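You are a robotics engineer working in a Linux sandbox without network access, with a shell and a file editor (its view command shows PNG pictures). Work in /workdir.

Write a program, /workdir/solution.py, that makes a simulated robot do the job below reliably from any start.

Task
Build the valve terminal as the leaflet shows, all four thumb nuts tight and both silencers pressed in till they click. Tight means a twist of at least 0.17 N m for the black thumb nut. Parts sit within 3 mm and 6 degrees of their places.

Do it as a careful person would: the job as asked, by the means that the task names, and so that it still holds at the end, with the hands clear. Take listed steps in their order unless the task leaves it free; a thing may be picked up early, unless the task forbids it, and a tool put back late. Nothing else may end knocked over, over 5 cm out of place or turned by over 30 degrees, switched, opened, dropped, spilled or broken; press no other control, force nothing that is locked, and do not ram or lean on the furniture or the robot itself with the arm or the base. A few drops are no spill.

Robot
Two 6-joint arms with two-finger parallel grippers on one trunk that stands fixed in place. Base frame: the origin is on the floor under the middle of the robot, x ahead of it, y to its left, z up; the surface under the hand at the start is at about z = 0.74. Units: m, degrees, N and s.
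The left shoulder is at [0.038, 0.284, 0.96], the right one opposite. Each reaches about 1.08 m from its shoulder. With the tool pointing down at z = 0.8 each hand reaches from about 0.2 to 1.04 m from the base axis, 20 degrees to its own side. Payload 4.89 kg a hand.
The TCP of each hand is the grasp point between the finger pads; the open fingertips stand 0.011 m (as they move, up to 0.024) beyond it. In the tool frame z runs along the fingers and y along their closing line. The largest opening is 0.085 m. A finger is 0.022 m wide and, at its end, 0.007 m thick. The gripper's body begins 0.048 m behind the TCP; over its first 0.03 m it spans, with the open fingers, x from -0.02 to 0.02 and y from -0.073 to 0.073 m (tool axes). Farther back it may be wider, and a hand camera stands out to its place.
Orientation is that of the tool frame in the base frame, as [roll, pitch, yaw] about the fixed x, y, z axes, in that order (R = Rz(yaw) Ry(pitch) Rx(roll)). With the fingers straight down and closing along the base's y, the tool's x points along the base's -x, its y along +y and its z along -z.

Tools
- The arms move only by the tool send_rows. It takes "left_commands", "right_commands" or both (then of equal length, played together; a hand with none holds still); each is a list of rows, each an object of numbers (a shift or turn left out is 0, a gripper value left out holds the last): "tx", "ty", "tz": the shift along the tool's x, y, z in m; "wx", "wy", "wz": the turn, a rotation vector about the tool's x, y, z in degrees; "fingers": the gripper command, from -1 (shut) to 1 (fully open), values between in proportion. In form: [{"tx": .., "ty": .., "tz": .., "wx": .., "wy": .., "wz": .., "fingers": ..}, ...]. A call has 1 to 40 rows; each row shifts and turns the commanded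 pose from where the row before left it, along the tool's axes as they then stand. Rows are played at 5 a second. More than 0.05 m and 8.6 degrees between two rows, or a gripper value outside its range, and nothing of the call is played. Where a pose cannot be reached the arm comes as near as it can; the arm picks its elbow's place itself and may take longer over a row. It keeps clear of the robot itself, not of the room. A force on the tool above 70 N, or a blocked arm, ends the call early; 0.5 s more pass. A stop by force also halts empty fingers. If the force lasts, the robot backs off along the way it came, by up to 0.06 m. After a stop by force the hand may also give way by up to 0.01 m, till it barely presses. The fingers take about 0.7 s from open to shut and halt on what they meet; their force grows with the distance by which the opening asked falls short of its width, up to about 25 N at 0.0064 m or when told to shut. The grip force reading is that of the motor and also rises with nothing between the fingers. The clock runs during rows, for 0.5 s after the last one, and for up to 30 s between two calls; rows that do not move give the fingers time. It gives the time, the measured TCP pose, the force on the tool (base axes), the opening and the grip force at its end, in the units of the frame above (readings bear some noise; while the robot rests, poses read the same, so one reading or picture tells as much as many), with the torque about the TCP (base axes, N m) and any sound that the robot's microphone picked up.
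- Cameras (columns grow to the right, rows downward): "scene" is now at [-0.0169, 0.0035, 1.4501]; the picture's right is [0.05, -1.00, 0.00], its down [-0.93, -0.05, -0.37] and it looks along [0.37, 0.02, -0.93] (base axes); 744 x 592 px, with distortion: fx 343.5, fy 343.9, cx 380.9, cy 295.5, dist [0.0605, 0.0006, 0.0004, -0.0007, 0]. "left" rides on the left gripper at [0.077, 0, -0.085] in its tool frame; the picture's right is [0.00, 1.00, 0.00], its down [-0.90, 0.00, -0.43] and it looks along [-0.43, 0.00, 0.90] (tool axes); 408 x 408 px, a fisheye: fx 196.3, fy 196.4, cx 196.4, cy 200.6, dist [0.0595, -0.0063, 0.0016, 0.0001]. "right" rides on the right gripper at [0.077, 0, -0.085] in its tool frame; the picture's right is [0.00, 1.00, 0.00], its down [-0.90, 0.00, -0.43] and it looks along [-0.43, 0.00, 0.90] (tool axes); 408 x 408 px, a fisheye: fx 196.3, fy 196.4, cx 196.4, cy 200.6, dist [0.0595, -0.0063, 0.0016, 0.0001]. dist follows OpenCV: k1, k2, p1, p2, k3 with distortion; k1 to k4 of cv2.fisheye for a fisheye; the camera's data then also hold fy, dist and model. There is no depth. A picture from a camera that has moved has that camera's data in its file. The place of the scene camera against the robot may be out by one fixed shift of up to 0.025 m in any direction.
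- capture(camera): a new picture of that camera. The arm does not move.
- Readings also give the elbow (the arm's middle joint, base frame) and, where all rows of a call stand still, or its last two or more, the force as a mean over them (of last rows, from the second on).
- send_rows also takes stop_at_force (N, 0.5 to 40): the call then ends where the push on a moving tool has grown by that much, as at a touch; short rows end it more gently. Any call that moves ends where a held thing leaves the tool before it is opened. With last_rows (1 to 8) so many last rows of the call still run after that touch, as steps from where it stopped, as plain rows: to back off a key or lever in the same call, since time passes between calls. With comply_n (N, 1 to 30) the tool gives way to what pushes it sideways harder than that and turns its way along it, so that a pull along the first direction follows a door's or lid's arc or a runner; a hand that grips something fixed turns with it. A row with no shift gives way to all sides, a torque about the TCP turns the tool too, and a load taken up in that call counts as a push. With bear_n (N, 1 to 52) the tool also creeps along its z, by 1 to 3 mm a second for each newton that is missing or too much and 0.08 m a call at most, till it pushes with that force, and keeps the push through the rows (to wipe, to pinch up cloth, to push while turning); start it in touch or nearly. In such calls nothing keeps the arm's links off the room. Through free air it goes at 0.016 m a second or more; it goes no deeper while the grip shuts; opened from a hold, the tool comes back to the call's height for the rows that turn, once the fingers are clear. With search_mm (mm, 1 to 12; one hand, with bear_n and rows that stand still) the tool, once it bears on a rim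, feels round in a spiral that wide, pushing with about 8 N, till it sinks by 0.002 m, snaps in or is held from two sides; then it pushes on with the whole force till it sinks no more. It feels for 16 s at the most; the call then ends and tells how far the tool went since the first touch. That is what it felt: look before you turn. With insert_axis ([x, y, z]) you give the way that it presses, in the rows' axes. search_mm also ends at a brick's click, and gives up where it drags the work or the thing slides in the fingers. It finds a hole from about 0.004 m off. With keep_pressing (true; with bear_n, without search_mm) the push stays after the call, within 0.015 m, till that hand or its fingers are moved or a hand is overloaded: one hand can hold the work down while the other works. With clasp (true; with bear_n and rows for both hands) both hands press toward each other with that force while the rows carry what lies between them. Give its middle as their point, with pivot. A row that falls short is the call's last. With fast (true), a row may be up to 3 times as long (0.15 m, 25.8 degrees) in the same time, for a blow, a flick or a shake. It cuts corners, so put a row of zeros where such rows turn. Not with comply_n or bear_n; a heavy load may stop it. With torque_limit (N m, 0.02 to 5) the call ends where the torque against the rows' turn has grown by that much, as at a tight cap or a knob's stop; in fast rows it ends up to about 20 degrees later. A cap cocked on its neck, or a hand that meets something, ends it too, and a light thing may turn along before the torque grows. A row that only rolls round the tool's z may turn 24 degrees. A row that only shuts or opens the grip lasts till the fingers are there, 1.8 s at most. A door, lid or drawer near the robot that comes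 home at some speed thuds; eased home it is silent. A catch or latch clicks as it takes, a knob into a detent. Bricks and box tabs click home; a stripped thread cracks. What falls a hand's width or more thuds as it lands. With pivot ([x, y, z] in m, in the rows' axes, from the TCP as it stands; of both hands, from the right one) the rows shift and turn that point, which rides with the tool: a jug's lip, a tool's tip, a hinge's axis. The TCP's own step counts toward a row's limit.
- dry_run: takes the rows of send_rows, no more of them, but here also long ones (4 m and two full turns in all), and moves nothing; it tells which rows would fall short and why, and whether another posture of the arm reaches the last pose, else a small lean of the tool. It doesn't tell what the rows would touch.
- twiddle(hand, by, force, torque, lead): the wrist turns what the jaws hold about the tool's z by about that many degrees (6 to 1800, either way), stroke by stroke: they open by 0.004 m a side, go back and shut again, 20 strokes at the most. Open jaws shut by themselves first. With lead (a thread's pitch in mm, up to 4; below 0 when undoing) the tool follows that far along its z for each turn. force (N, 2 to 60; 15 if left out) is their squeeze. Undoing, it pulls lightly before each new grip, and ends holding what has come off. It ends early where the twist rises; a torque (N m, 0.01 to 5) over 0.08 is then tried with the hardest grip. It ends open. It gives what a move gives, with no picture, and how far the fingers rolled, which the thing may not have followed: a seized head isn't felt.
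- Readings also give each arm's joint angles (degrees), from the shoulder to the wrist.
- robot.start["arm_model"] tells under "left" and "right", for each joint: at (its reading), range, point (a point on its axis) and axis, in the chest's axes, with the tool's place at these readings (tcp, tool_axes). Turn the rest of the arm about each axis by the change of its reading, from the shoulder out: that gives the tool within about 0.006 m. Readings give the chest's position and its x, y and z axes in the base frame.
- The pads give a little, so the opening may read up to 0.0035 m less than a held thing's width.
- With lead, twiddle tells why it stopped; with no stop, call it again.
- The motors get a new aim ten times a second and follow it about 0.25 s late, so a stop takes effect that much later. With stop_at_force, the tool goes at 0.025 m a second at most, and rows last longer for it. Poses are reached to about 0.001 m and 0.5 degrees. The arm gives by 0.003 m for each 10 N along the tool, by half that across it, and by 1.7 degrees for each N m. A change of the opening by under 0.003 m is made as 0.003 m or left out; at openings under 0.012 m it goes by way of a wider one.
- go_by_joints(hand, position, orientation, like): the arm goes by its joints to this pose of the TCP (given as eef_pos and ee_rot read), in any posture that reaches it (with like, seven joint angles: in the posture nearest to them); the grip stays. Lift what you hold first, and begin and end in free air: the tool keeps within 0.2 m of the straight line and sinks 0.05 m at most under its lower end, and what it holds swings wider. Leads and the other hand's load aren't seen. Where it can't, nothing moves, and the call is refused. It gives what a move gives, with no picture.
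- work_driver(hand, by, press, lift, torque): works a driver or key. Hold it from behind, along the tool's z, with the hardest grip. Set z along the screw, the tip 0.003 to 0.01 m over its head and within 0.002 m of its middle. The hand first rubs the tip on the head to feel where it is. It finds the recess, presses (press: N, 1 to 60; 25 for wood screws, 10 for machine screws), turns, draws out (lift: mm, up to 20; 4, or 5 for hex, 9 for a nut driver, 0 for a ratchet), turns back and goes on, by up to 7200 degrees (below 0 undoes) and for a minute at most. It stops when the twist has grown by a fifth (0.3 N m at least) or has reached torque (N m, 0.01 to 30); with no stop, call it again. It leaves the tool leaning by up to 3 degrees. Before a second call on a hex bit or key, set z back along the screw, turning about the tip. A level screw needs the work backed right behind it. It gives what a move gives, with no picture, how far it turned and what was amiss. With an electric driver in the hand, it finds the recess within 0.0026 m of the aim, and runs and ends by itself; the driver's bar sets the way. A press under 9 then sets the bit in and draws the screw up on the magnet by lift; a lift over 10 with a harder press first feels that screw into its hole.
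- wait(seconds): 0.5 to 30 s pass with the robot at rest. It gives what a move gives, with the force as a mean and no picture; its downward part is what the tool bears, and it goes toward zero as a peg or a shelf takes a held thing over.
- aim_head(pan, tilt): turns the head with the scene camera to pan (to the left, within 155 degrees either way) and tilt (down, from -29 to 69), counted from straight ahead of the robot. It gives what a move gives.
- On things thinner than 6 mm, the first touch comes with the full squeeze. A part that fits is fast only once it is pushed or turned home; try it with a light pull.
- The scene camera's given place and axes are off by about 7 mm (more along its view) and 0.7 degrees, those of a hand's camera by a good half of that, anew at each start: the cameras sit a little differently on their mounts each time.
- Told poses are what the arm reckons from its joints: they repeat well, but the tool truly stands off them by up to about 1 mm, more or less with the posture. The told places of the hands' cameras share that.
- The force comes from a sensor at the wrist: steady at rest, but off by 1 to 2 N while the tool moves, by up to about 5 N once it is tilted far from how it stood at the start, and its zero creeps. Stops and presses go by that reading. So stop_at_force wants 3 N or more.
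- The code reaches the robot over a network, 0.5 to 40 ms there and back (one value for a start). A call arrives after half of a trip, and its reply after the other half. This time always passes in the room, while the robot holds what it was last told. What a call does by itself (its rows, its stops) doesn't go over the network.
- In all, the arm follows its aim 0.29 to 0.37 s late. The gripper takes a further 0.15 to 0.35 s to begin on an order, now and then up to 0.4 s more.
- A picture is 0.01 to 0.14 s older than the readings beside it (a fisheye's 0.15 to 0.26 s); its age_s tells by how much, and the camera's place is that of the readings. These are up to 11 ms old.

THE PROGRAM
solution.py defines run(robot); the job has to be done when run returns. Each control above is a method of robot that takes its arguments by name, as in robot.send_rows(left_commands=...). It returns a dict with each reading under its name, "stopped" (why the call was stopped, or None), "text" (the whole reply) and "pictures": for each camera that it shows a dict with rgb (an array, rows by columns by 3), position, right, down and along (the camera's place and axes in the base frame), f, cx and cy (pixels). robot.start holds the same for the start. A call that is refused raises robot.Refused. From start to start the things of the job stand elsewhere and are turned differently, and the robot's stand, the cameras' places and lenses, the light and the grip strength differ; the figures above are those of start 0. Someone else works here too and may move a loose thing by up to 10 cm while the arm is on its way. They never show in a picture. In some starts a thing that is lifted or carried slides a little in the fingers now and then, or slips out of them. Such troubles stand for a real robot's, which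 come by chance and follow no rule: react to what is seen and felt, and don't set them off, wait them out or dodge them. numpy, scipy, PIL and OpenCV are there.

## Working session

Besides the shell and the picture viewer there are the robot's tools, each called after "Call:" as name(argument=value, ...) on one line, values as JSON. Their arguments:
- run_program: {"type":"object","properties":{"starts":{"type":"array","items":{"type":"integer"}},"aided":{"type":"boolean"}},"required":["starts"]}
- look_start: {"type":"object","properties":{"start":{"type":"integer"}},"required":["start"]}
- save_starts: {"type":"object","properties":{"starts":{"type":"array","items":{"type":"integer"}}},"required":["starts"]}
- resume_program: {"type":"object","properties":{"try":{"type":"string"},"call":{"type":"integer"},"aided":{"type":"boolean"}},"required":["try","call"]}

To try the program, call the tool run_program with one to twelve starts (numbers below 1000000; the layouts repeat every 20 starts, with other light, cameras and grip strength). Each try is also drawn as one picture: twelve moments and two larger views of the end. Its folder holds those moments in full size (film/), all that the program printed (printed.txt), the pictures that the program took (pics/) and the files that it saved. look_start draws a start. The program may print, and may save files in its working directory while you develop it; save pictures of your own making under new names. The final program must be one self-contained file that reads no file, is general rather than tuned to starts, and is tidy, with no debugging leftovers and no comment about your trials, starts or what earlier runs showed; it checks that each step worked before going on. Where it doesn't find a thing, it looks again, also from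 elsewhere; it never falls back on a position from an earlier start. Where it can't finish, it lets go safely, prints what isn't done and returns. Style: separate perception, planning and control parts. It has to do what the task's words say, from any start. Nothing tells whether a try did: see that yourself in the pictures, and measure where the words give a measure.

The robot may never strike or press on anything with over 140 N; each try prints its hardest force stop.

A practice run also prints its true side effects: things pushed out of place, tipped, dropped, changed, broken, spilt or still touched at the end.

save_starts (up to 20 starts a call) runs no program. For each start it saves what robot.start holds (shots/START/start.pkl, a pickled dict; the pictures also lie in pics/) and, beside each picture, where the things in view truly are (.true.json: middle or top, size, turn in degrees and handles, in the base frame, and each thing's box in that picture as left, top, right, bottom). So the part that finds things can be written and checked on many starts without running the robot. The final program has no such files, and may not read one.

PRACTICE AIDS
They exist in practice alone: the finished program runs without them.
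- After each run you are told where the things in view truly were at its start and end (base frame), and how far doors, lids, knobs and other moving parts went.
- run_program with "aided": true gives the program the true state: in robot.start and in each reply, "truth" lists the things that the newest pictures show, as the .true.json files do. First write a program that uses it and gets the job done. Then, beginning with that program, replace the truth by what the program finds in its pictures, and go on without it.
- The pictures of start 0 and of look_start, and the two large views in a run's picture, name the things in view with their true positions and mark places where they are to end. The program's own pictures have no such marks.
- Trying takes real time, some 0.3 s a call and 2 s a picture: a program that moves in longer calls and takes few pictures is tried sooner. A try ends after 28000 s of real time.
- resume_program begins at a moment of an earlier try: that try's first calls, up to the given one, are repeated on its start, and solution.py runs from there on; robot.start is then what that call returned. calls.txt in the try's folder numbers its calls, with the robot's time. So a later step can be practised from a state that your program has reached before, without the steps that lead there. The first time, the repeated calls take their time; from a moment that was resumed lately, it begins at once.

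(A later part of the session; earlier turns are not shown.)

```bash
cd /workdir/dev; cat src/q_job.py
```

```text
def spread_views(earlier, slant):
    """A merit for viewpoints: that far off the vertical, and away from the earlier directions."""
    return lambda tool, sight: (min([60] + [angle_between(sight, other) for other in earlier]) / 40
                                - abs(angle_between(sight, Z) - slant) / 40)


class Lookout:
    """Takes the hands where their cameras see what the bench needs to know. One hand works, the other is parked."""

    TRAVEL_WIDTH = 0.04

    def __init__(self, robot):
        self.robot, self.hands = robot, [Hand(robot, name) for name in HANDS]
        self.hand = self.bench = None
        self.sweeps = 0

    def use(self, arm):
        """Make the hand of that arm the working one; with None both are parked."""
        if self.hand and self.hand.arm is not arm:
            middle = pointing_down((0.45, 0.25 * self.hand.arm.side, 1.1))
            obstacles = self.bench.obstacles()
            if not self.hand.travel(self.hand.arm.park, obstacles) and not (
                    self.hand.travel(middle, obstacles) and self.hand.travel(self.hand.arm.park, obstacles)):
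                raise Setback("there is no way to park the arm")
        self.hand = next((hand for hand in self.hands if hand.arm is arm), None)
        return self.hand

    def take_stock(self):
        for hand in self.hands:
            hand.move(raised(hand.aim, 1.15), hand.arm.park)
            hand.set_opening(self.TRAVEL_WIDTH)
        self.look_over_table()
        for hand in self.hands:
            self.use(hand.arm)
            self.calibrate_camera()
        self.sweep()

    def look_over_table(self):
        for pan, tilt in ((0, 55), (0, 65), (25, 55), (-25, 55), (0, 40)):
            self.robot.aim_head(pan=pan, tilt=tilt)
            data = self.robot.capture(camera="scene")["pictures"]["scene"]
            axes = Rotation.from_matrix(np.c_[data["right"], data["down"], data["along"]]).as_matrix()
            picture = Picture(data["rgb"], Camera(data, pose()), pose(data["position"], axes))
            mat = find_mat(picture)
            if mat:
                self.bench = Bench(picture, mat)
                return
        raise Setback("the work mat is nowhere to be seen")

    def look(self, target, distance, merit, more_obstacles=()):
        """A list with one picture of the target from the best viewpoint; empty if none can be reached."""
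        obstacles = self.bench.obstacles() + list(more_obstacles)
        failed = []
        for tool in self.hand.space(obstacles).viewpoints(self.hand.aim, target, distance, merit):
            if any(alike(tool, other, 0.06, 45) for other in failed):
                continue
            if self.hand.travel(tool, obstacles):
                return [self.hand.picture()]
            failed.append(tool)
            if len(failed) == 12:
                break
        return []

    def look_round(self, target, distance, count, slant=25, earlier=()):
        """The earlier pictures and so many more of the target, each from another side."""
        pictures = list(earlier)
        for _ in range(count):
            merit = spread_views([unit(p.eye - target) for p in pictures], slant)
            new = self.look(target, distance, merit)
            if not new and len(pictures) < 2 and not self.hand.load:
                self.use(next(hand.arm for hand in self.hands if hand is not self.hand))
                new = self.look(target, distance, merit)
            pictures += new
        if len(pictures) < 2:
            raise Setback("the camera cannot get to where it should look from")
        return pictures

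    def calibrate_camera(self):
        """Learn how the working hand's camera sits on its mount, and where the manifold stands."""
        bench = self.bench
        doubt = [bench.leaflet.moved(-bench.mat.pose[:3, 1] * 0.05)]
        rolled = lambda yaw: lambda tool, sight: sight[2] - gap(tool, pointing_down(0 * Z, yaw * self.hand.arm.side))[1] / 60
        for distance in (0.28, 0.36, 0.24):
            pictures = self.look(bench.manifold.middle, distance, rolled(0), doubt)
            if not pictures:
                continue
            bench.manifold = orient_manifold(bench.manifold, pictures)
            middle = carry(bench.manifold.pose, (-0.026, 0, 0))
            for yaw in (-100, -10, 80):
                pictures += self.look(middle, 0.17, rolled(yaw), doubt)
            pictures += self.look(middle, 0.2, lambda tool, sight: -angle_between(sight, Z - 0.6 * X) / 30, doubt)
            self.hand.camera.mount = CAMERA_MOUNT
            if calibrate(bench.manifold, pictures, []) > 0.42:
                bench.refine_furniture(pictures)
                return
            bench.manifold = find_manifold(pictures, bench.mat, bench.leaflet)
        raise Setback("the manifold cannot be made out")

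    def sweep(self):
        """Look over the whole work area, each time from other places."""
        across, rows, slant = (((0, 0.21, 0.42), (-0.1, 0.12), 0), ((0.08, 0.28, 0.48), (-0.14, 0.02, 0.22), 25),
                               ((-0.05, 0.14, 0.35, 0.5), (-0.08, 0.1, 0.3), 35))[self.sweeps % 3]
        self.sweeps += 1
        pictures = []
        for hand in sorted(self.hands, key=lambda hand: hand is not self.hand):
            self.use(hand.arm)
            for number, y in enumerate(rows):
                for x in across[::(-1) ** number]:
                    target = carry(self.bench.mat.pose, (-hand.arm.side * x, y, 0))
                    pictures += self.look(target, 0.27, lambda tool, sight: -abs(angle_between(sight, Z) - slant) / 30
                                          - gap(tool, pointing_down(0 * Z))[1] / (100 + 10 * slant))
        self.bench.refine_furniture(pictures)
        self.bench.update_parts(pictures)

    def search_near(self, point):
        """Look for parts round a point, and make sure of the manifold if that is in view."""
        target = np.r_[point[:2], MAT_TOP + 0.02]
        pictures = self.look_round(target, 0.24, 3)
        if np.linalg.norm(self.bench.manifold.middle - target) < 0.2 and not self.bench.track_manifold(pictures):
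            self.bench.regain_manifold(pictures)
        self.bench.update_parts(pictures, target)

    def examine(self, part):
        """The part as close pictures show it, and those pictures."""
        point, pictures = part.middle, []
        for slant in (25, 38):
            pictures = self.look_round(point, 0.17, 2, slant, pictures)
            self.bench.update_parts(pictures, point)
            found = [other for other in self.bench.loose
                     if other.kind is part.kind and np.linalg.norm(other.middle - point) < 0.02]
            if not found:
                raise Setback(f"the {part.kind.name} is no longer where it was seen")
            if found[0].pose[2, 2] > 0.998 and not self.bench.terrain.uneven(point):
                break
        return found[0], pictures


def ring(radius, count):
    return [spin(Z * angle) @ X * radius for angle in np.linspace(0, 360, count, endpoint=False)]


class Fitter:
    """Builds the terminal, step by step as the leaflet lists them."""

    ATTEMPTS = 14
    CLEAR_OF_STUDS = 0.095
    PROBES = [0 * Z] + ring(1.7 * MM, 6) + ring(3.4 * MM, 12)
    PITCH = MM
    TIGHT = 0.2

    def __init__(self, robot):
        self.robot, self.lookout = robot, Lookout(robot)
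        self.done, self.failed_grasps, self.last_handled = [], [], None

    @property
    def bench(self):
        return self.lookout.bench

    @property
    def hand(self):
        return self.lookout.hand

    def build(self):
        self.lookout.take_stock()
        for slot in LEAFLET_STEPS:
            self.complete(slot)
            self.done.append(slot)

    def complete(self, slot):
        fasten = {THUMB_NUT: self.tighten, MUFFLER: self.press_home}.get(slot.kind, lambda slot: None)
        self.lookout.sweeps = 1
        for _ in range(self.ATTEMPTS):
            try:
                self.put_aside()
                if slot not in self.bench.filled:
                    self.advance(slot)
                if slot in self.bench.filled:
                    return fasten(slot)
            except (Setback, self.robot.Refused) as reason:
                print(f"{slot.name}: {reason}")
                self.get_clear()
        raise Setback(f"the {slot.name} could not be fitted")

    def get_clear(self):
        if self.hand and self.hand.aim[2, 3] < TABLE_HEIGHT + 0.2:
            with contextlib.suppress(Setback):
                self.hand.feel(shifted(self.hand.aim, Z * 0.05), 0.005, 10)

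    def planner(self, part, slot):
        def penalty(hand):
            return lambda tool: 0.5 * (hand is not self.hand) + 1.5 * sum(
                alike(tool, failed, 0.008, 20) for failed in self.failed_grasps)
        return Planner(self.bench, part, slot, {hand.arm: penalty(hand) for hand in self.lookout.hands})

    def choose_part(self, slot):
        """A loose part for the slot. If one is missing, it is looked for first."""
        if self.bench.spares(slot.kind)[1] and self.last_handled is not None:
            point, self.last_handled = self.last_handled, None
            self.lookout.search_near(point)
        while not self.bench.spares(slot.kind)[0]:
            if self.lookout.sweeps > 3:
                raise Setback(f"no {slot.kind.name} can be found")
            self.lookout.sweep()
        seat = self.bench.seat(slot)[:3, 3]
        return min(self.bench.spares(slot.kind)[0], key=lambda part: np.linalg.norm(part.middle - seat))

    def advance(self, slot):
        """Make one move: bring a part to the slot, or put it where it can be taken better."""
        part = self.choose_part(slot)
        first = next(self.planner(part, slot).transfers(), None)
        self.lookout.use(first.arm if first else min((hand.arm for hand in self.lookout.hands),
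                                                     key=lambda arm: np.linalg.norm(arm.base - part.middle)))
        self.last_handled = part.middle
        part, pictures = self.lookout.examine(part)
        transfer = self.approach(part, slot)
        self.take(part, transfer.grasp, pictures)
        if not self.carry_over(transfer.target, self.CLEAR_OF_STUDS - slot.place[2] * MM if transfer.final else 0.03):
            raise Setback(f"there is no way to carry the {part.kind.name}")
        if transfer.final:
            self.mount(slot, inverse(self.bench.seat(slot)) @ transfer.target)
        else:
            self.set_down(transfer.target)

    def approach(self, part, slot):
        """Bring a hand before the part, for the best transfer that the robot can carry out."""
        for transfer in itertools.islice(self.planner(part, slot).transfers(), 24):
            hand, grip = self.lookout.use(transfer.arm), transfer.grasp.pose
            start, end = part.pose @ grip, transfer.target @ grip
            if (hand.reaches(backed(start, STAND_OFF), start, shifted(start, Z * 0.1))
                    and hand.reaches(shifted(end, Z * 0.1), end, backed(end, STAND_OFF))
                    and hand.travel(backed(start, STAND_OFF), self.bench.obstacles())):
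                return transfer
        raise Setback(f"there is no way to take the {part.kind.name}")

    def take(self, part, grasp, pictures):
        hand, opening = self.hand, grasp.width + SPREAD_TO_TAKE
        hand.set_opening(opening)
        if not self.bench.confirm(part, pictures + [hand.picture()]):
            raise Setback(f"the {part.kind.name} has moved")
        tool = part.pose @ grasp.pose
        hand.move(backed(tool, STAND_OFF - 0.005))
        if not hand.feel(tool, 0.005, 5):
            hand.move(tool)
        arrived = alike(hand.tool, tool, 0.003, 2)
        if arrived:
            hand.set_opening(0)
        if not (arrived and hand.holds(grasp.width)):
            self.failed_grasps += [tool, tool @ turned(Z * 180)]
            hand.set_opening(opening)
            hand.withdraw()
            raise Setback(f"the fingers did not get round the {part.kind.name}")
        self.bench.loose.remove(part)
        off = (inverse(tool) @ hand.tool)[:3, 3] * (1, 0, 1)
        hand.load = Load(part.shape, inverse(grasp.pose @ pose(off)), part.kind, part.quality, grasp)
        space = hand.space(self.bench.obstacles())
        lifts = [shifted(hand.aim, Z * height) for height in (0.03, 0.05, 0.07, 0.09)]
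        if hand.feel(next((lift for lift in lifts if space.room(lift) > 0.005), lifts[-1]), 0.005, 12):
            hand.let_go(opening)
            hand.withdraw()
            raise Setback(f"the {part.kind.name} is caught on something")

    def carry_over(self, frame, height):
        """Carry the load to that height above a pose of its own. Tells whether there was a way."""
        try:
            return self.hand.travel(shifted(frame @ inverse(self.hand.load.pose), Z * height), self.bench.obstacles())
        finally:
            self.last_handled = self.hand.tool[:3, 3]

    def set_down(self, frame):
        """Lower the load toward a pose of its own till it rests on something, and let go."""
        hand, load = self.hand, self.hand.load
        tool = frame @ inverse(load.pose)
        if not hand.feel(shifted(tool, Z * 0.006), 0.003):
            hand.feel(shifted(tool, -Z * 0.008))
        self.bench.loose.append(Part(load.shape, hand.tool @ load.pose, load.kind, load.quality))
        hand.let_go(load.grasp.width + SPREAD_TO_LET_GO)
        hand.withdraw()

    def put_aside(self):
        """Set down on the mat what the working hand still holds."""
        if not (self.hand and self.hand.load):
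            return
        hand, load = self.hand, self.hand.load
        planner = self.planner(Part(load.shape, hand.aim @ load.pose, load.kind), None)
        for up in sorted(load.grasp.stands, key=lambda up: -(planner.part.pose[2, :3] @ up)):
            for frame in itertools.islice(planner.spots(hand.arm, load.grasp, hand.aim, up), 8):
                if hand.reaches(frame @ load.grasp.pose) and self.carry_over(frame, 0.03):
                    return self.set_down(frame)
        self.set_down(shifted(planner.part.pose, Z * (TABLE_HEIGHT - planner.part.middle[2])))

    def sight_slot(self):
        """Measure the manifold, and the load if there is one, in a new picture."""
        hand, picture, held = self.hand, self.hand.picture(), []
        if hand.load:
            hand.load.pose = measure_load(hand.load, picture)
            held = [Body(hand.load.shape, picture.carrier @ hand.load.pose)]
        if not self.bench.track_manifold([picture], held):
            self.bench.regain_manifold(self.lookout.look_round(self.bench.manifold.middle, 0.27, 2))
            raise Setback("the manifold was not where it had been")
        return picture

    def mount(self, slot, spun):
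        """Put the load on its stud or into its port, spun as planned if it is round."""
        hand, load = self.hand, self.hand.load
        seated = lambda: self.bench.seat(slot) @ spun @ inverse(load.pose)
        self.sight_slot()
        hand.move(raised(seated(), hand.aim[2, 3]))
        if hand.feel(shifted(seated(), Z * (slot.entry + 0.01)), 0.005):
            raise Setback("something stands over the slot")
        self.sight_slot()
        hand.snaps = 0
        self.slide_home(slot, self.find_entry(slot, seated()))
        hand.let_go(load.grasp.width + SPREAD_TO_LET_GO)
        hand.withdraw()
        picture = self.sight_slot()
        if not slot.rest:
            distance, angle = self.bench.misfit(slot, [picture])
            if distance > 0.005 or angle > 5:
                raise Setback(f"the {slot.kind.name} does not sit at its place")
        self.bench.filled[slot], self.last_handled = slot.rest, None

    def find_entry(self, slot, seated):
        """Probe till the load goes over its stud or into its port. Gives the tool's pose for its place below."""
        hand = self.hand
        for probe in self.PROBES:
            tool = shifted(seated, probe)
            above = shifted(tool, Z * (slot.entry + 0.004))
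            hand.move(raised(hand.aim, above[2, 3]), above)
            hand.feel(shifted(tool, Z * (slot.entry - 0.005)))
            if (hand.tool - tool)[2, 3] < slot.entry - 0.003:
                return tool
        hand.move(shifted(hand.aim, Z * 0.02))
        raise Setback(f"the {slot.kind.name} does not go on")

    def slide_home(self, slot, tool):
        """Lower the load till it rests. If it lands on the dowel, it is swung a little about the stud."""
        hand, stud = self.hand, carry(self.bench.manifold.pose, np.array([slot.place[0], STUD_Y, 0]) * MM)
        for yaw in (0, 0, 1.3, -1.3, 2.6, -2.6):
            swung = pose(stud) @ turned(Z * yaw) @ pose(-stud) @ tool
            if yaw:
                hand.move(raised(swung, hand.aim[2, 3] + 0.003))
            height = (hand.aim - swung)[2, 3]
            if height < 0.016 or not hand.feel(shifted(swung, Z * 0.014), 0.004, 10):
                hand.feel(shifted(swung, Z * (slot.rest - 0.005)), force=5 if slot.rest else 8)
            if (hand.tool - swung)[2, 3] < slot.rest + 0.006:
                return

    def go_over(self, slot, choose):
        """Bring a hand above a slot. choose gives for an arm a tool pose there, or None."""
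        for hand in sorted(self.lookout.hands, key=lambda hand: hand is not self.hand):
            tool = choose(hand.arm)
            if tool is not None and self.lookout.use(hand.arm).travel(backed(tool, STAND_OFF), self.bench.obstacles()):
                return hand
        raise Setback(f"no hand gets to the {slot.name}")

    def tighten(self, slot):
        """Run a thumb nut down with a light grip, stroke by stroke, and tighten it with a firm one."""
        bench, grasp = self.bench, max(grasps_of(THUMB_NUT), key=lambda grasp: -grasp.cost - lean_of(grasp.pose))
        place = lambda: (bench.seat(slot, 1.5 * MM) @ grasp.pose)[:3, 3]
        around = [body for body in bench.obstacles() if gap(body.pose, bench.seat(slot, bench.filled[slot]))[0] > 1e-6]
        ranges = {hand.arm: screwing_range(hand.arm, around, pointing_down(place()), grasp.width) for hand in self.lookout.hands}
        hand = self.go_over(slot, lambda arm: pointing_down(place(), ranges[arm][0]) if len(ranges[arm]) > 8 else None)
        yaws, opening = ranges[hand.arm], grasp.width + SPREAD_TO_LET_GO
        hand.set_opening(opening)
        self.sight_slot()
        start, stroke = pointing_down(place(), yaws[0]), yaws[0] - yaws[-1]
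        hand.move(backed(start, STAND_OFF - 0.005))
        try:
            if hand.feel(start, 0.005, 5):
                raise Setback("the fingers did not get round the thumb nut")
            self.screw(slot, start, stroke, grasp.width)
        finally:
            hand.let_go(opening)
            hand.withdraw()
        bench.filled[slot] = 0.0

    def screw(self, slot, start, stroke, width):
        hand, turns, snug = self.hand, 0.0, False
        while turns < 1.5 * slot.rest / self.PITCH:
            hand.move(start)
            zero = hand.twist
            hand.set_opening(0 if snug else width - 0.0035)
            if not hand.holds(width):
                del self.bench.filled[slot]
                raise Setback("the thumb nut is not on its stud")
            if snug:
                angle, peak = self.turn_firmly(stroke, zero)
                if peak >= self.TIGHT:
                    return
                snug = peak > 0.08
            else:
                angle = hand.roll(stroke, advance=self.PITCH * stroke / 360, torque_limit=0.1)
                snug = angle < stroke - 5
            turns += angle / 360
            snug = snug or turns > slot.rest / self.PITCH + 0.7
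            hand.set_opening(width + SPREAD_TO_LET_GO)
            hand.roll(-angle)
        raise Setback("the thumb nut does not get tight")

    def turn_firmly(self, stroke, zero):
        """Turn till the nut is well tight, or the pads ride over its knurl. Gives the angle and the highest twist."""
        hand, angle, twists = self.hand, 0.0, [0.0]
        while angle < stroke - 4 and max(twists) < self.TIGHT + 0.05:
            if max(twists) >= self.TIGHT and twists[-1] < max(twists) - 0.08:
                break
            angle += hand.roll(min(stroke - angle, 12 if max(twists) < 0.06 else 4))
            twists.append(hand.twist - zero)
        return angle, max(twists)

    def press_home(self, slot):
        """Press a silencer in with the tips of the shut fingers till it clicks."""
        bench, snaps = self.bench, self.hand.snaps
        place = lambda: carry(bench.seat(slot), Z * (SILENCER.high[2] + fingertip(0)))

        def choose(arm):
            space, tools = Space(arm, bench.obstacles(), 0), [pointing_down(place(), yaw) for yaw in range(0, 360, 30)]
            return min((tool for tool in tools if space.room(shifted(tool, Z * 0.008)) > 0.003), default=None,
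                       key=lambda tool: arm.strain(tool) + gap(tool, self.hand.aim)[1] / 300)

        hand = self.go_over(slot, choose)
        hand.set_opening(0)
        self.sight_slot()
        tool, hand.snaps = pose(place(), hand.aim[:3, :3]), snaps
        hand.move(shifted(tool, Z * 0.012))
        there = hand.feel(shifted(tool, -Z * 0.004))
        for force in (20, 28, 36):
            if there and not hand.snaps:
                hand.bear(force)
        height = (hand.tool - tool)[2, 3]
        hand.withdraw()
        hand.set_opening(Lookout.TRAVEL_WIDTH)
        if not there:
            del bench.filled[slot]
            raise Setback("the silencer is not in its port")
        if not hand.snaps and height > slot.rest / 2:
            raise Setback("the silencer did not click")
        bench.filled[slot] = 0.0

    def finish(self):
        """Put down what is still held, take the hands away, and tell what is not done."""
        for step in (self.put_aside, lambda: self.lookout.use(None)):
            try:
                step()
            except (Setback, self.robot.Refused) as reason:
                print(reason)
        missing = [slot.name for slot in LEAFLET_STEPS if slot not in self.done]
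        print("Not done: " + ", ".join(missing) if missing else "The valve terminal is built.")


def run(robot):
    fitter = Fitter(robot)
    try:
        fitter.build()
    except (Setback, robot.Refused) as reason:
        print(f"Stopping: {reason}")
    finally:
        fitter.finish()
```

```bash
cd /workdir/dev; cat src/a_geom.py src/b_shapes.py src/c_things.py
```

```text
import contextlib
import functools
import itertools
from dataclasses import dataclass, replace

import cv2
import numpy as np
from scipy import ndimage
from scipy.optimize import least_squares
from scipy.spatial.transform import Rotation

# =====================================================================================
# Geometry.  Lengths are in metres, angles in degrees, poses are 4 x 4 matrices.
# =====================================================================================

MM = 0.001
X, Y, Z = np.eye(3)
HANDS = ("left", "right")


def unit(v):
    return v / (np.linalg.norm(v, axis=-1, keepdims=True) + 1e-12)


def pose(position=(0, 0, 0), rotation=np.eye(3)):
    result = np.eye(4)
    result[:3, :3], result[:3, 3] = rotation, position
    return result


def spin(vector):
    """The rotation matrix of a rotation vector."""
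    return cv2.Rodrigues(np.radians(np.asarray(vector, float)))[0]


def spin_of(rotation):
    return Rotation.from_matrix(rotation).as_rotvec(degrees=True)


def turned(vector):
    return pose(rotation=spin(vector))


def shifted(frame, by):
    return pose(frame[:3, 3] + by, frame[:3, :3])


def raised(frame, height):
    """The pose moved up to that height, if it is lower."""
    return shifted(frame, Z * max(0, height - frame[2, 3]))


def inverse(frame):
    return pose(-frame[:3, :3].T @ frame[:3, 3], frame[:3, :3].T)


def carry(frame, points):
    return np.asarray(points, float) @ frame[:3, :3].T + frame[:3, 3]


def angle_between(a, b):
    return np.degrees(np.arccos(np.clip(unit(a) @ unit(b), -1, 1)))


def swing(a, b):
    """The rotation vector of the shortest turn from direction a to direction b."""
    axis = np.cross(a, b)
    return unit(axis if np.linalg.norm(axis) > 1e-9 else np.cross(a, (0, 1, 0.01))) * angle_between(a, b)


def heading(vector):
    return np.degrees(np.arctan2(vector[1], vector[0]))


def wrap(angle):
    return (angle + 180) % 360 - 180


def gap(a, b):
    """Distance and angle between two poses."""
    return np.linalg.norm(a[:3, 3] - b[:3, 3]), np.linalg.norm(spin_of(a[:3, :3].T @ b[:3, :3]))


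def alike(a, b, distance, angle):
    """Whether two poses differ by less than that distance and that angle."""
    return all(np.less(gap(a, b), (distance, angle)))


FINGERS_DOWN = np.diag([-1.0, 1.0, -1.0])


def pointing_down(position, yaw=0.0, lean=0.0):
    """A tool pose. At yaw 0 the camera is on the robot's side; a positive lean raises it."""
    return pose(position, spin(Z * yaw) @ spin(Y * lean) @ FINGERS_DOWN)


def backed(tool, distance):
    """A tool pose drawn back along its fingers."""
    return shifted(tool, -tool[:3, 2] * distance)


def lean_of(tool):
    return angle_between(tool[:3, 2], -Z)

class Solid:
    """A convex prism between two outlines (in mm), and points along its edges.

    A smooth solid is round: its side edges show only as its outline.  A mark is a patch of
    paint on the solid listed before it.  Only the edges of sharp solids are looked for."""

    def __init__(self, low, high, paint=None, smooth=False, mark=False, sharp=True):
        low, high = np.array(low, float) * MM, np.array(high, float) * MM
        self.paint, self.mark, self.sharp, self.corners = paint, mark, sharp, np.vstack([low, high])
        self.middle = self.corners.mean(axis=0)
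        low_next, high_next = np.roll(low, -1, axis=0), np.roll(high, -1, axis=0)
        sides = unit(np.cross(low_next - low, high - low))
        sides *= np.sign(np.sum(sides * (low - self.middle), axis=1))[:, None]
        lid = unit(np.cross(high[1] - high[0], high[2] - high[0]))
        lid *= np.sign(lid @ (high[0] - self.middle))
        self.lid, self.normals = lid, np.vstack([sides, lid, -lid])
        self.offsets = (self.corners @ self.normals.T).max(axis=0)
        edges = [(a, b, lid if mark else side, lid, False) for a, b, side in zip(high, high_next, sides)]
        if not mark:
            edges += [(a, b, side, -lid, False) for a, b, side in zip(low, low_next, sides)]
            edges += [(*edge, smooth) for edge in zip(low, high, np.roll(sides, 1, axis=0), sides)]
        counts = [int(np.clip(np.linalg.norm(b - a) / (1.5 * MM), 1, 60)) for a, b, *_ in edges]
        start, end, one, other, self.smooth = (np.repeat(column, counts, axis=0) for column in zip(*edges))
        along = np.concatenate([(np.arange(count) + 0.5) / count for count in counts])
        self.points, self.tangents = start + along[:, None] * (end - start), unit(end - start)
        self.faces = np.stack([one, other])

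    def blocks(self, eye, points):
        """Which of the points this solid hides from the eye."""
        closing = (points - eye) @ self.normals.T
        cuts = (self.offsets - self.normals @ eye) / np.where(closing == 0, 1e-12, closing)
        enter = np.where(closing < 0, cuts, -np.inf).max(axis=1)
        return (enter < np.where(closing >= 0, cuts, np.inf).min(axis=1)) & (enter > 0) & (enter < 0.995)


def box(x, y, z, paint=None, **options):
    outline = [(x[0], y[0]), (x[1], y[0]), (x[1], y[1]), (x[0], y[1])]
    return Solid([(*p, z[0]) for p in outline], [(*p, z[1]) for p in outline], paint, **options)


def cylinder(x, y, radius, z, paint=None, top_radius=None, **options):
    angles = np.linspace(0, 2 * np.pi, 24 if radius > 5 else 16, endpoint=False)
    ring = lambda r, height: [(x + r * np.cos(a), y + r * np.sin(a), height) for a in angles]
    return Solid(ring(radius, z[0]), ring(top_radius or radius, z[1]), paint, smooth=True, **options)


def slab(x, outline, paint=None):
    """A prism along x with an outline in y and z."""
    return Solid([(x[0], *p) for p in outline], [(x[1], *p) for p in outline], paint)


def spot(x, y, z, radius, paint, facing=1):
    return cylinder(x, y, radius, (z, z + 0.02 * facing), paint, mark=True)


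def patch(x, y, z, paint):
    return box(x, y, (z, z + 0.02), paint, mark=True)


class Shape:
    """A rigid thing made of solids."""

    def __init__(self, *solids):
        self.solids = solids
        self.hull = [solid for solid in solids if not solid.mark]
        self.corners = np.vstack([solid.corners for solid in self.hull])
        self.low, self.high = self.corners.min(axis=0), self.corners.max(axis=0)
        self.middle = (self.low + self.high) / 2
        self.normals = np.vstack([solid.normals for solid in self.hull])
        self.offsets = np.concatenate([solid.offsets for solid in self.hull])
        self.firsts = np.cumsum([0] + [len(solid.offsets) for solid in self.hull[:-1]])
        self.skin = np.vstack([self.corners] + [s.points[::max(2, len(s.points) // 150)] for s in self.hull])

    def distance(self, points, limit):
        """How near the nearest of the points comes (negative inside), at most limit."""
        points = points[np.all((points > self.low - limit) & (points < self.high + limit), axis=1)]
        if not len(points):
            return limit
        heights = self.normals @ points.T - self.offsets[:, None]
        return min(limit, np.maximum.reduceat(heights, self.firsts, axis=0).min())


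@dataclass(eq=False)
class Body:
    """A shape at a pose."""
    shape: Shape
    pose: np.ndarray

    @property
    def middle(self):
        return carry(self.pose, self.shape.middle)

    def moved(self, shift, turn=(0, 0, 0)):
        """The body shifted, and turned about its middle."""
        middle = self.middle
        return replace(self, pose=pose(middle + shift, spin(turn)) @ shifted(self.pose, -middle))

    def hides(self, eye, points):
        """Which of the points this body hides from the eye."""
        into = inverse(self.pose)
        eye, points = carry(into, eye), carry(into, np.atleast_2d(points))
        return np.any([solid.blocks(eye, points) for solid in self.shape.hull], axis=0)

    def distance(self, other, limit):
        """The gap to another body (negative where they overlap), at most limit."""
        into = inverse(self.pose) @ other.pose
        corners = carry(into, other.shape.corners)
        if np.any(corners.min(axis=0) > self.shape.high + limit) or np.any(corners.max(axis=0) < self.shape.low - limit):
            return limit
        return min(self.shape.distance(carry(into, other.shape.skin), limit),
                   other.shape.distance(carry(inverse(into), self.shape.skin), limit))


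# =====================================================================================
# The things of the job, and the hand.  Shapes are given in mm.
# =====================================================================================

TABLE_HEIGHT = 0.74
MAT_TOP = TABLE_HEIGHT + 0.012
MANIFOLD_TOP = MAT_TOP + 0.0374
STATIONS = (-104, -52, 0, 52)
STUD_Y = 24
PORTS = ((109.7, 25), (109.7, -25))


def fingertip(width):
    """How far the fingertips stand beyond the TCP at an opening; they move on an arc."""
    return np.sqrt(0.0572 ** 2 - (width / 2 - 0.0052) ** 2) - 0.0325


@functools.lru_cache(maxsize=None)
def hand_shape(width_mm):
    """The gripper, its camera and the wrist in the tool frame."""
    tip, pad = fingertip(width_mm * MM) / MM, width_mm / 2
    links = (((-11, 11), [(pad, tip), (pad + 7.5, tip), (pad + 13, tip - 16), (pad + 13, tip - 38), (pad, tip - 38)]),
             ((-14, 14), [(pad + 3, tip - 39), (pad + 14, tip - 38), (pad + 31, tip - 45), (pad + 3, tip - 53)]),
             ((-20, 20), [(pad + 2, tip - 42), (pad + 13, tip - 45), (19, -84), (7, -84)]),
             ((-14, 14), [(pad + 15, tip - 48), (pad + 31, tip - 45), (69, -68), (66, -90), (20, -90)]))
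    fingers = [slab(x, [(side * y, z) for y, z in outline]) for x, outline in links for side in (1, -1)]
    return Shape(*fingers, box((-20, 20), (-42, 42), (-97, -52)), box((-57, 38), (-38, 38), (-115, -76)),
                 cylinder(0, 0, 44, (-200, -97)), box((38, 100), (-17, 17), (-116, -78)))


CAMERA_MOUNT = pose((0.077, 0, -0.0843), spin(Y * -25.5) @ spin(Z * 90))
ARM_COLUMN = Shape(cylinder(0, 0, 85, (-260, 140)))
UPPER_ARM = Shape(cylinder(0, 0, 60, (-70, 480)))
PARKED_ARM = Shape(box((-450, 100), (-130, 130), (-60, 300)))

TABLE = Shape(box((-800, 800), (-190, 700), (-70, -12)))
WORK_AREA = box((-570, 570), (-180, 480), (-13, -12))
MAT = Shape(box((-400, 400), (-160, 160), (-12, 0), "teal"),
            box((-106, 66), (-155, -137), (0, 0.02), "grey", mark=True, sharp=False),
            *(cylinder(310, y, 10.5, (0, 18), "print", sharp=False) for y in (40, 100)))
LEAFLET = Shape(slab((-210, 210), [(-96, 0), (96, 0), (39, 265)], "print"))
MANIFOLD = Shape(
    box((-145, 145), (-66, 66), (-38, -30), "grey"),
    box((-130, 130), (-46, 46), (-30, 0), "grey"),
    *(spot(x, y, 0, 3.8, "black") for x in STATIONS for y in (-16, -4, 8)),
    box((-122, 70), (-64, -46), (-30, -9), "print", sharp=False),
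    *(cylinder(x, STUD_Y, 2.8, (0, 27 if x > 0 else 71), "grey") for x in STATIONS),
    *(cylinder(x, -30, 2.5, (0, 10), "grey") for x in STATIONS),
    *(solid for x, y in PORTS for solid in (cylinder(x, y, 7.5, (0, 18), "grey"), spot(x, y, 18, 4.2, "black"))))


def valve_shape(paint):
    return Shape(box((-13, 13), (-45, 45), (0, 30), paint), spot(0, STUD_Y, 30, 3.2, "black"),
                 box((-12, 12), (-44, 8), (30, 44), paint), patch((-11, 11), (-21.5, -5.5), 44, "grey"),
                 spot(0, -34.4, 44.5, 3.5, "yellow"))


PLATE = Shape(box((-13, 13), (-45, 45), (0, 16), "red"),
              *(spot(0, y, z, 3.2, "black", facing) for y in (STUD_Y, -30) for z, facing in ((16, 1), (0, -1))),
              patch((-9.5, 9.5), (-10, -6), 16, "lettering"))
COIL = Shape(box((-14, 14), (-16, 16), (0, 30), "black"),
             spot(0, 0, 30, 3.2, "black"), spot(0, 0, 0, 3.2, "black", facing=-1),
             box((-11, 11), (16, 30), (5, 25), "grey"), spot(0, 23.5, 25.5, 2.2, "yellow"))
NUT = Shape(cylinder(0, 0, 7, (0, 5), "black"), spot(0, 0, 0, 3.2, "black", facing=-1),
            cylinder(0, 0, 12.5, (5, 15), "black"), spot(0, 0, 15, 3.2, "black"))
SILENCER = Shape(cylinder(0, 0, 4, (0, 16), "grey"), cylinder(0, 0, 9, (16, 52), "grey"),
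                 cylinder(0, 0, 9, (52, 55), "grey", top_radius=7))


@dataclass(eq=False)
class Kind:
    """A kind of part. In its own frame z is up when it is mounted."""
    name: str
    shape: Shape
    pinches: tuple  # closing axis, width, spot between the pads, and how far past it the fingertips may go
    stands: tuple  # the directions that may point up when it is set down on the mat
    round: bool = False
    twins: tuple = ()  # axes of half turns that leave its outline the same
    slants: tuple = ()  # tilts at which it may lean on an edge while its outline hardly shows it
    slot_lean: float = 1  # how far the hand may lean while mounting it

    @property
    def paint(self):
        return self.shape.solids[0].paint

    @property
    def rests(self):
        """The directions that may point up when it is found on a flat surface."""
        return (Z, X, -Z) if self.round else (Z, X, -X, Y, -Y, -Z)


UPRIGHT, ON_END, ON_SIDE = ((0, 0, 1),), ((0, 1, 0), (0, -1, 0)), ((1, 0, 0), (-1, 0, 0))
VALVES = [Kind(f"{paint} valve", valve_shape(paint), stands=UPRIGHT + ON_END + ON_SIDE,
               pinches=((X, 26, (0, 0, 20), (10, 5, 0)), (X, 26, (0, -16, 22), (10, 5)), (X, 26, (0, 16, 16), (8, 4)),
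                        (Z, 44, (0, -10, 22), (9, 4, 1, -2, -5, -8))))
          for paint in ("blue", "green", "orange")]
RED_PLATE = Kind("red plate", PLATE, stands=UPRIGHT + ON_END + ON_SIDE, twins=(X, Y, Z),
                 pinches=(*((X, 26, (0, y, 9), (5, 3, 1, -1.5, -5)) for y in (0, -16, 16)),
                          (Z, 16, (0, 0, 8), (9, 4, 1, -2, -5))))
SOLENOID = Kind("coil", COIL, stands=UPRIGHT + ON_END[:1] + ON_SIDE, twins=(Y,),
                pinches=((X, 28, (0, 0, 18), (8, 4, 0)), (Y, 46, (0, 7, 15), (8, 4, 0, -3, -6)),
                         (Z, 30, (0, 0, 15), (8, 4, 0, -3, -6))))
THUMB_NUT = Kind("thumb nut", NUT, stands=UPRIGHT + ON_END, round=True, slants=(28, 55, 125),
                 pinches=((X, 25, (0, 0, 10), (6, 3, 0.5, -1.5)), (X, 25, (0, 0, 15), (9, 6, 4)),
                          (Z, 15, (0, 0, 7.5), (6, 3, -1))))
MUFFLER = Kind("silencer", SILENCER, stands=ON_END, round=True, slot_lean=62,
               pinches=((X, 18, (0, 0, 38), (6, 3, 1, -1)), (Z, 55, (0, 0, 27.5), (6, 3))))
KINDS = (*VALVES, RED_PLATE, SOLENOID, THUMB_NUT, MUFFLER)


@dataclass(eq=False)
class Part(Body):
    kind: Kind = None
    quality: float = 0.0


@dataclass(eq=False)
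class Slot:
    """A part's place on the manifold, in mm.

    The part meets its stud or port at the height entry above that place, and stays at the
    height rest until it is screwed or pressed home."""
    name: str
    kind: Kind
    place: tuple
    entry: float
    rest: float = 0.0


LEAFLET_STEPS = (
    *(Slot(valve.name, valve, (x, 0, 0), 71 * MM) for valve, x in zip(VALVES, STATIONS)),
    Slot("red plate", RED_PLATE, (STATIONS[3], 0, 0), 27 * MM),
    *(Slot(f"coil on the {valve.name}", SOLENOID, (x, STUD_Y, 30), 41 * MM) for valve, x in zip(VALVES, STATIONS)),
    Slot("thumb nut on the red plate", THUMB_NUT, (STATIONS[3], STUD_Y, 16), 11 * MM, 5.7 * MM),
    *(Slot(f"thumb nut on the {valve.name}", THUMB_NUT, (x, STUD_Y, 60), 11 * MM, 5.7 * MM)
      for valve, x in zip(VALVES, STATIONS)),
    *(Slot(f"silencer {number}", MUFFLER, (*port, 2), 16 * MM, 2.7 * MM) for number, port in enumerate(PORTS, 1)))
```

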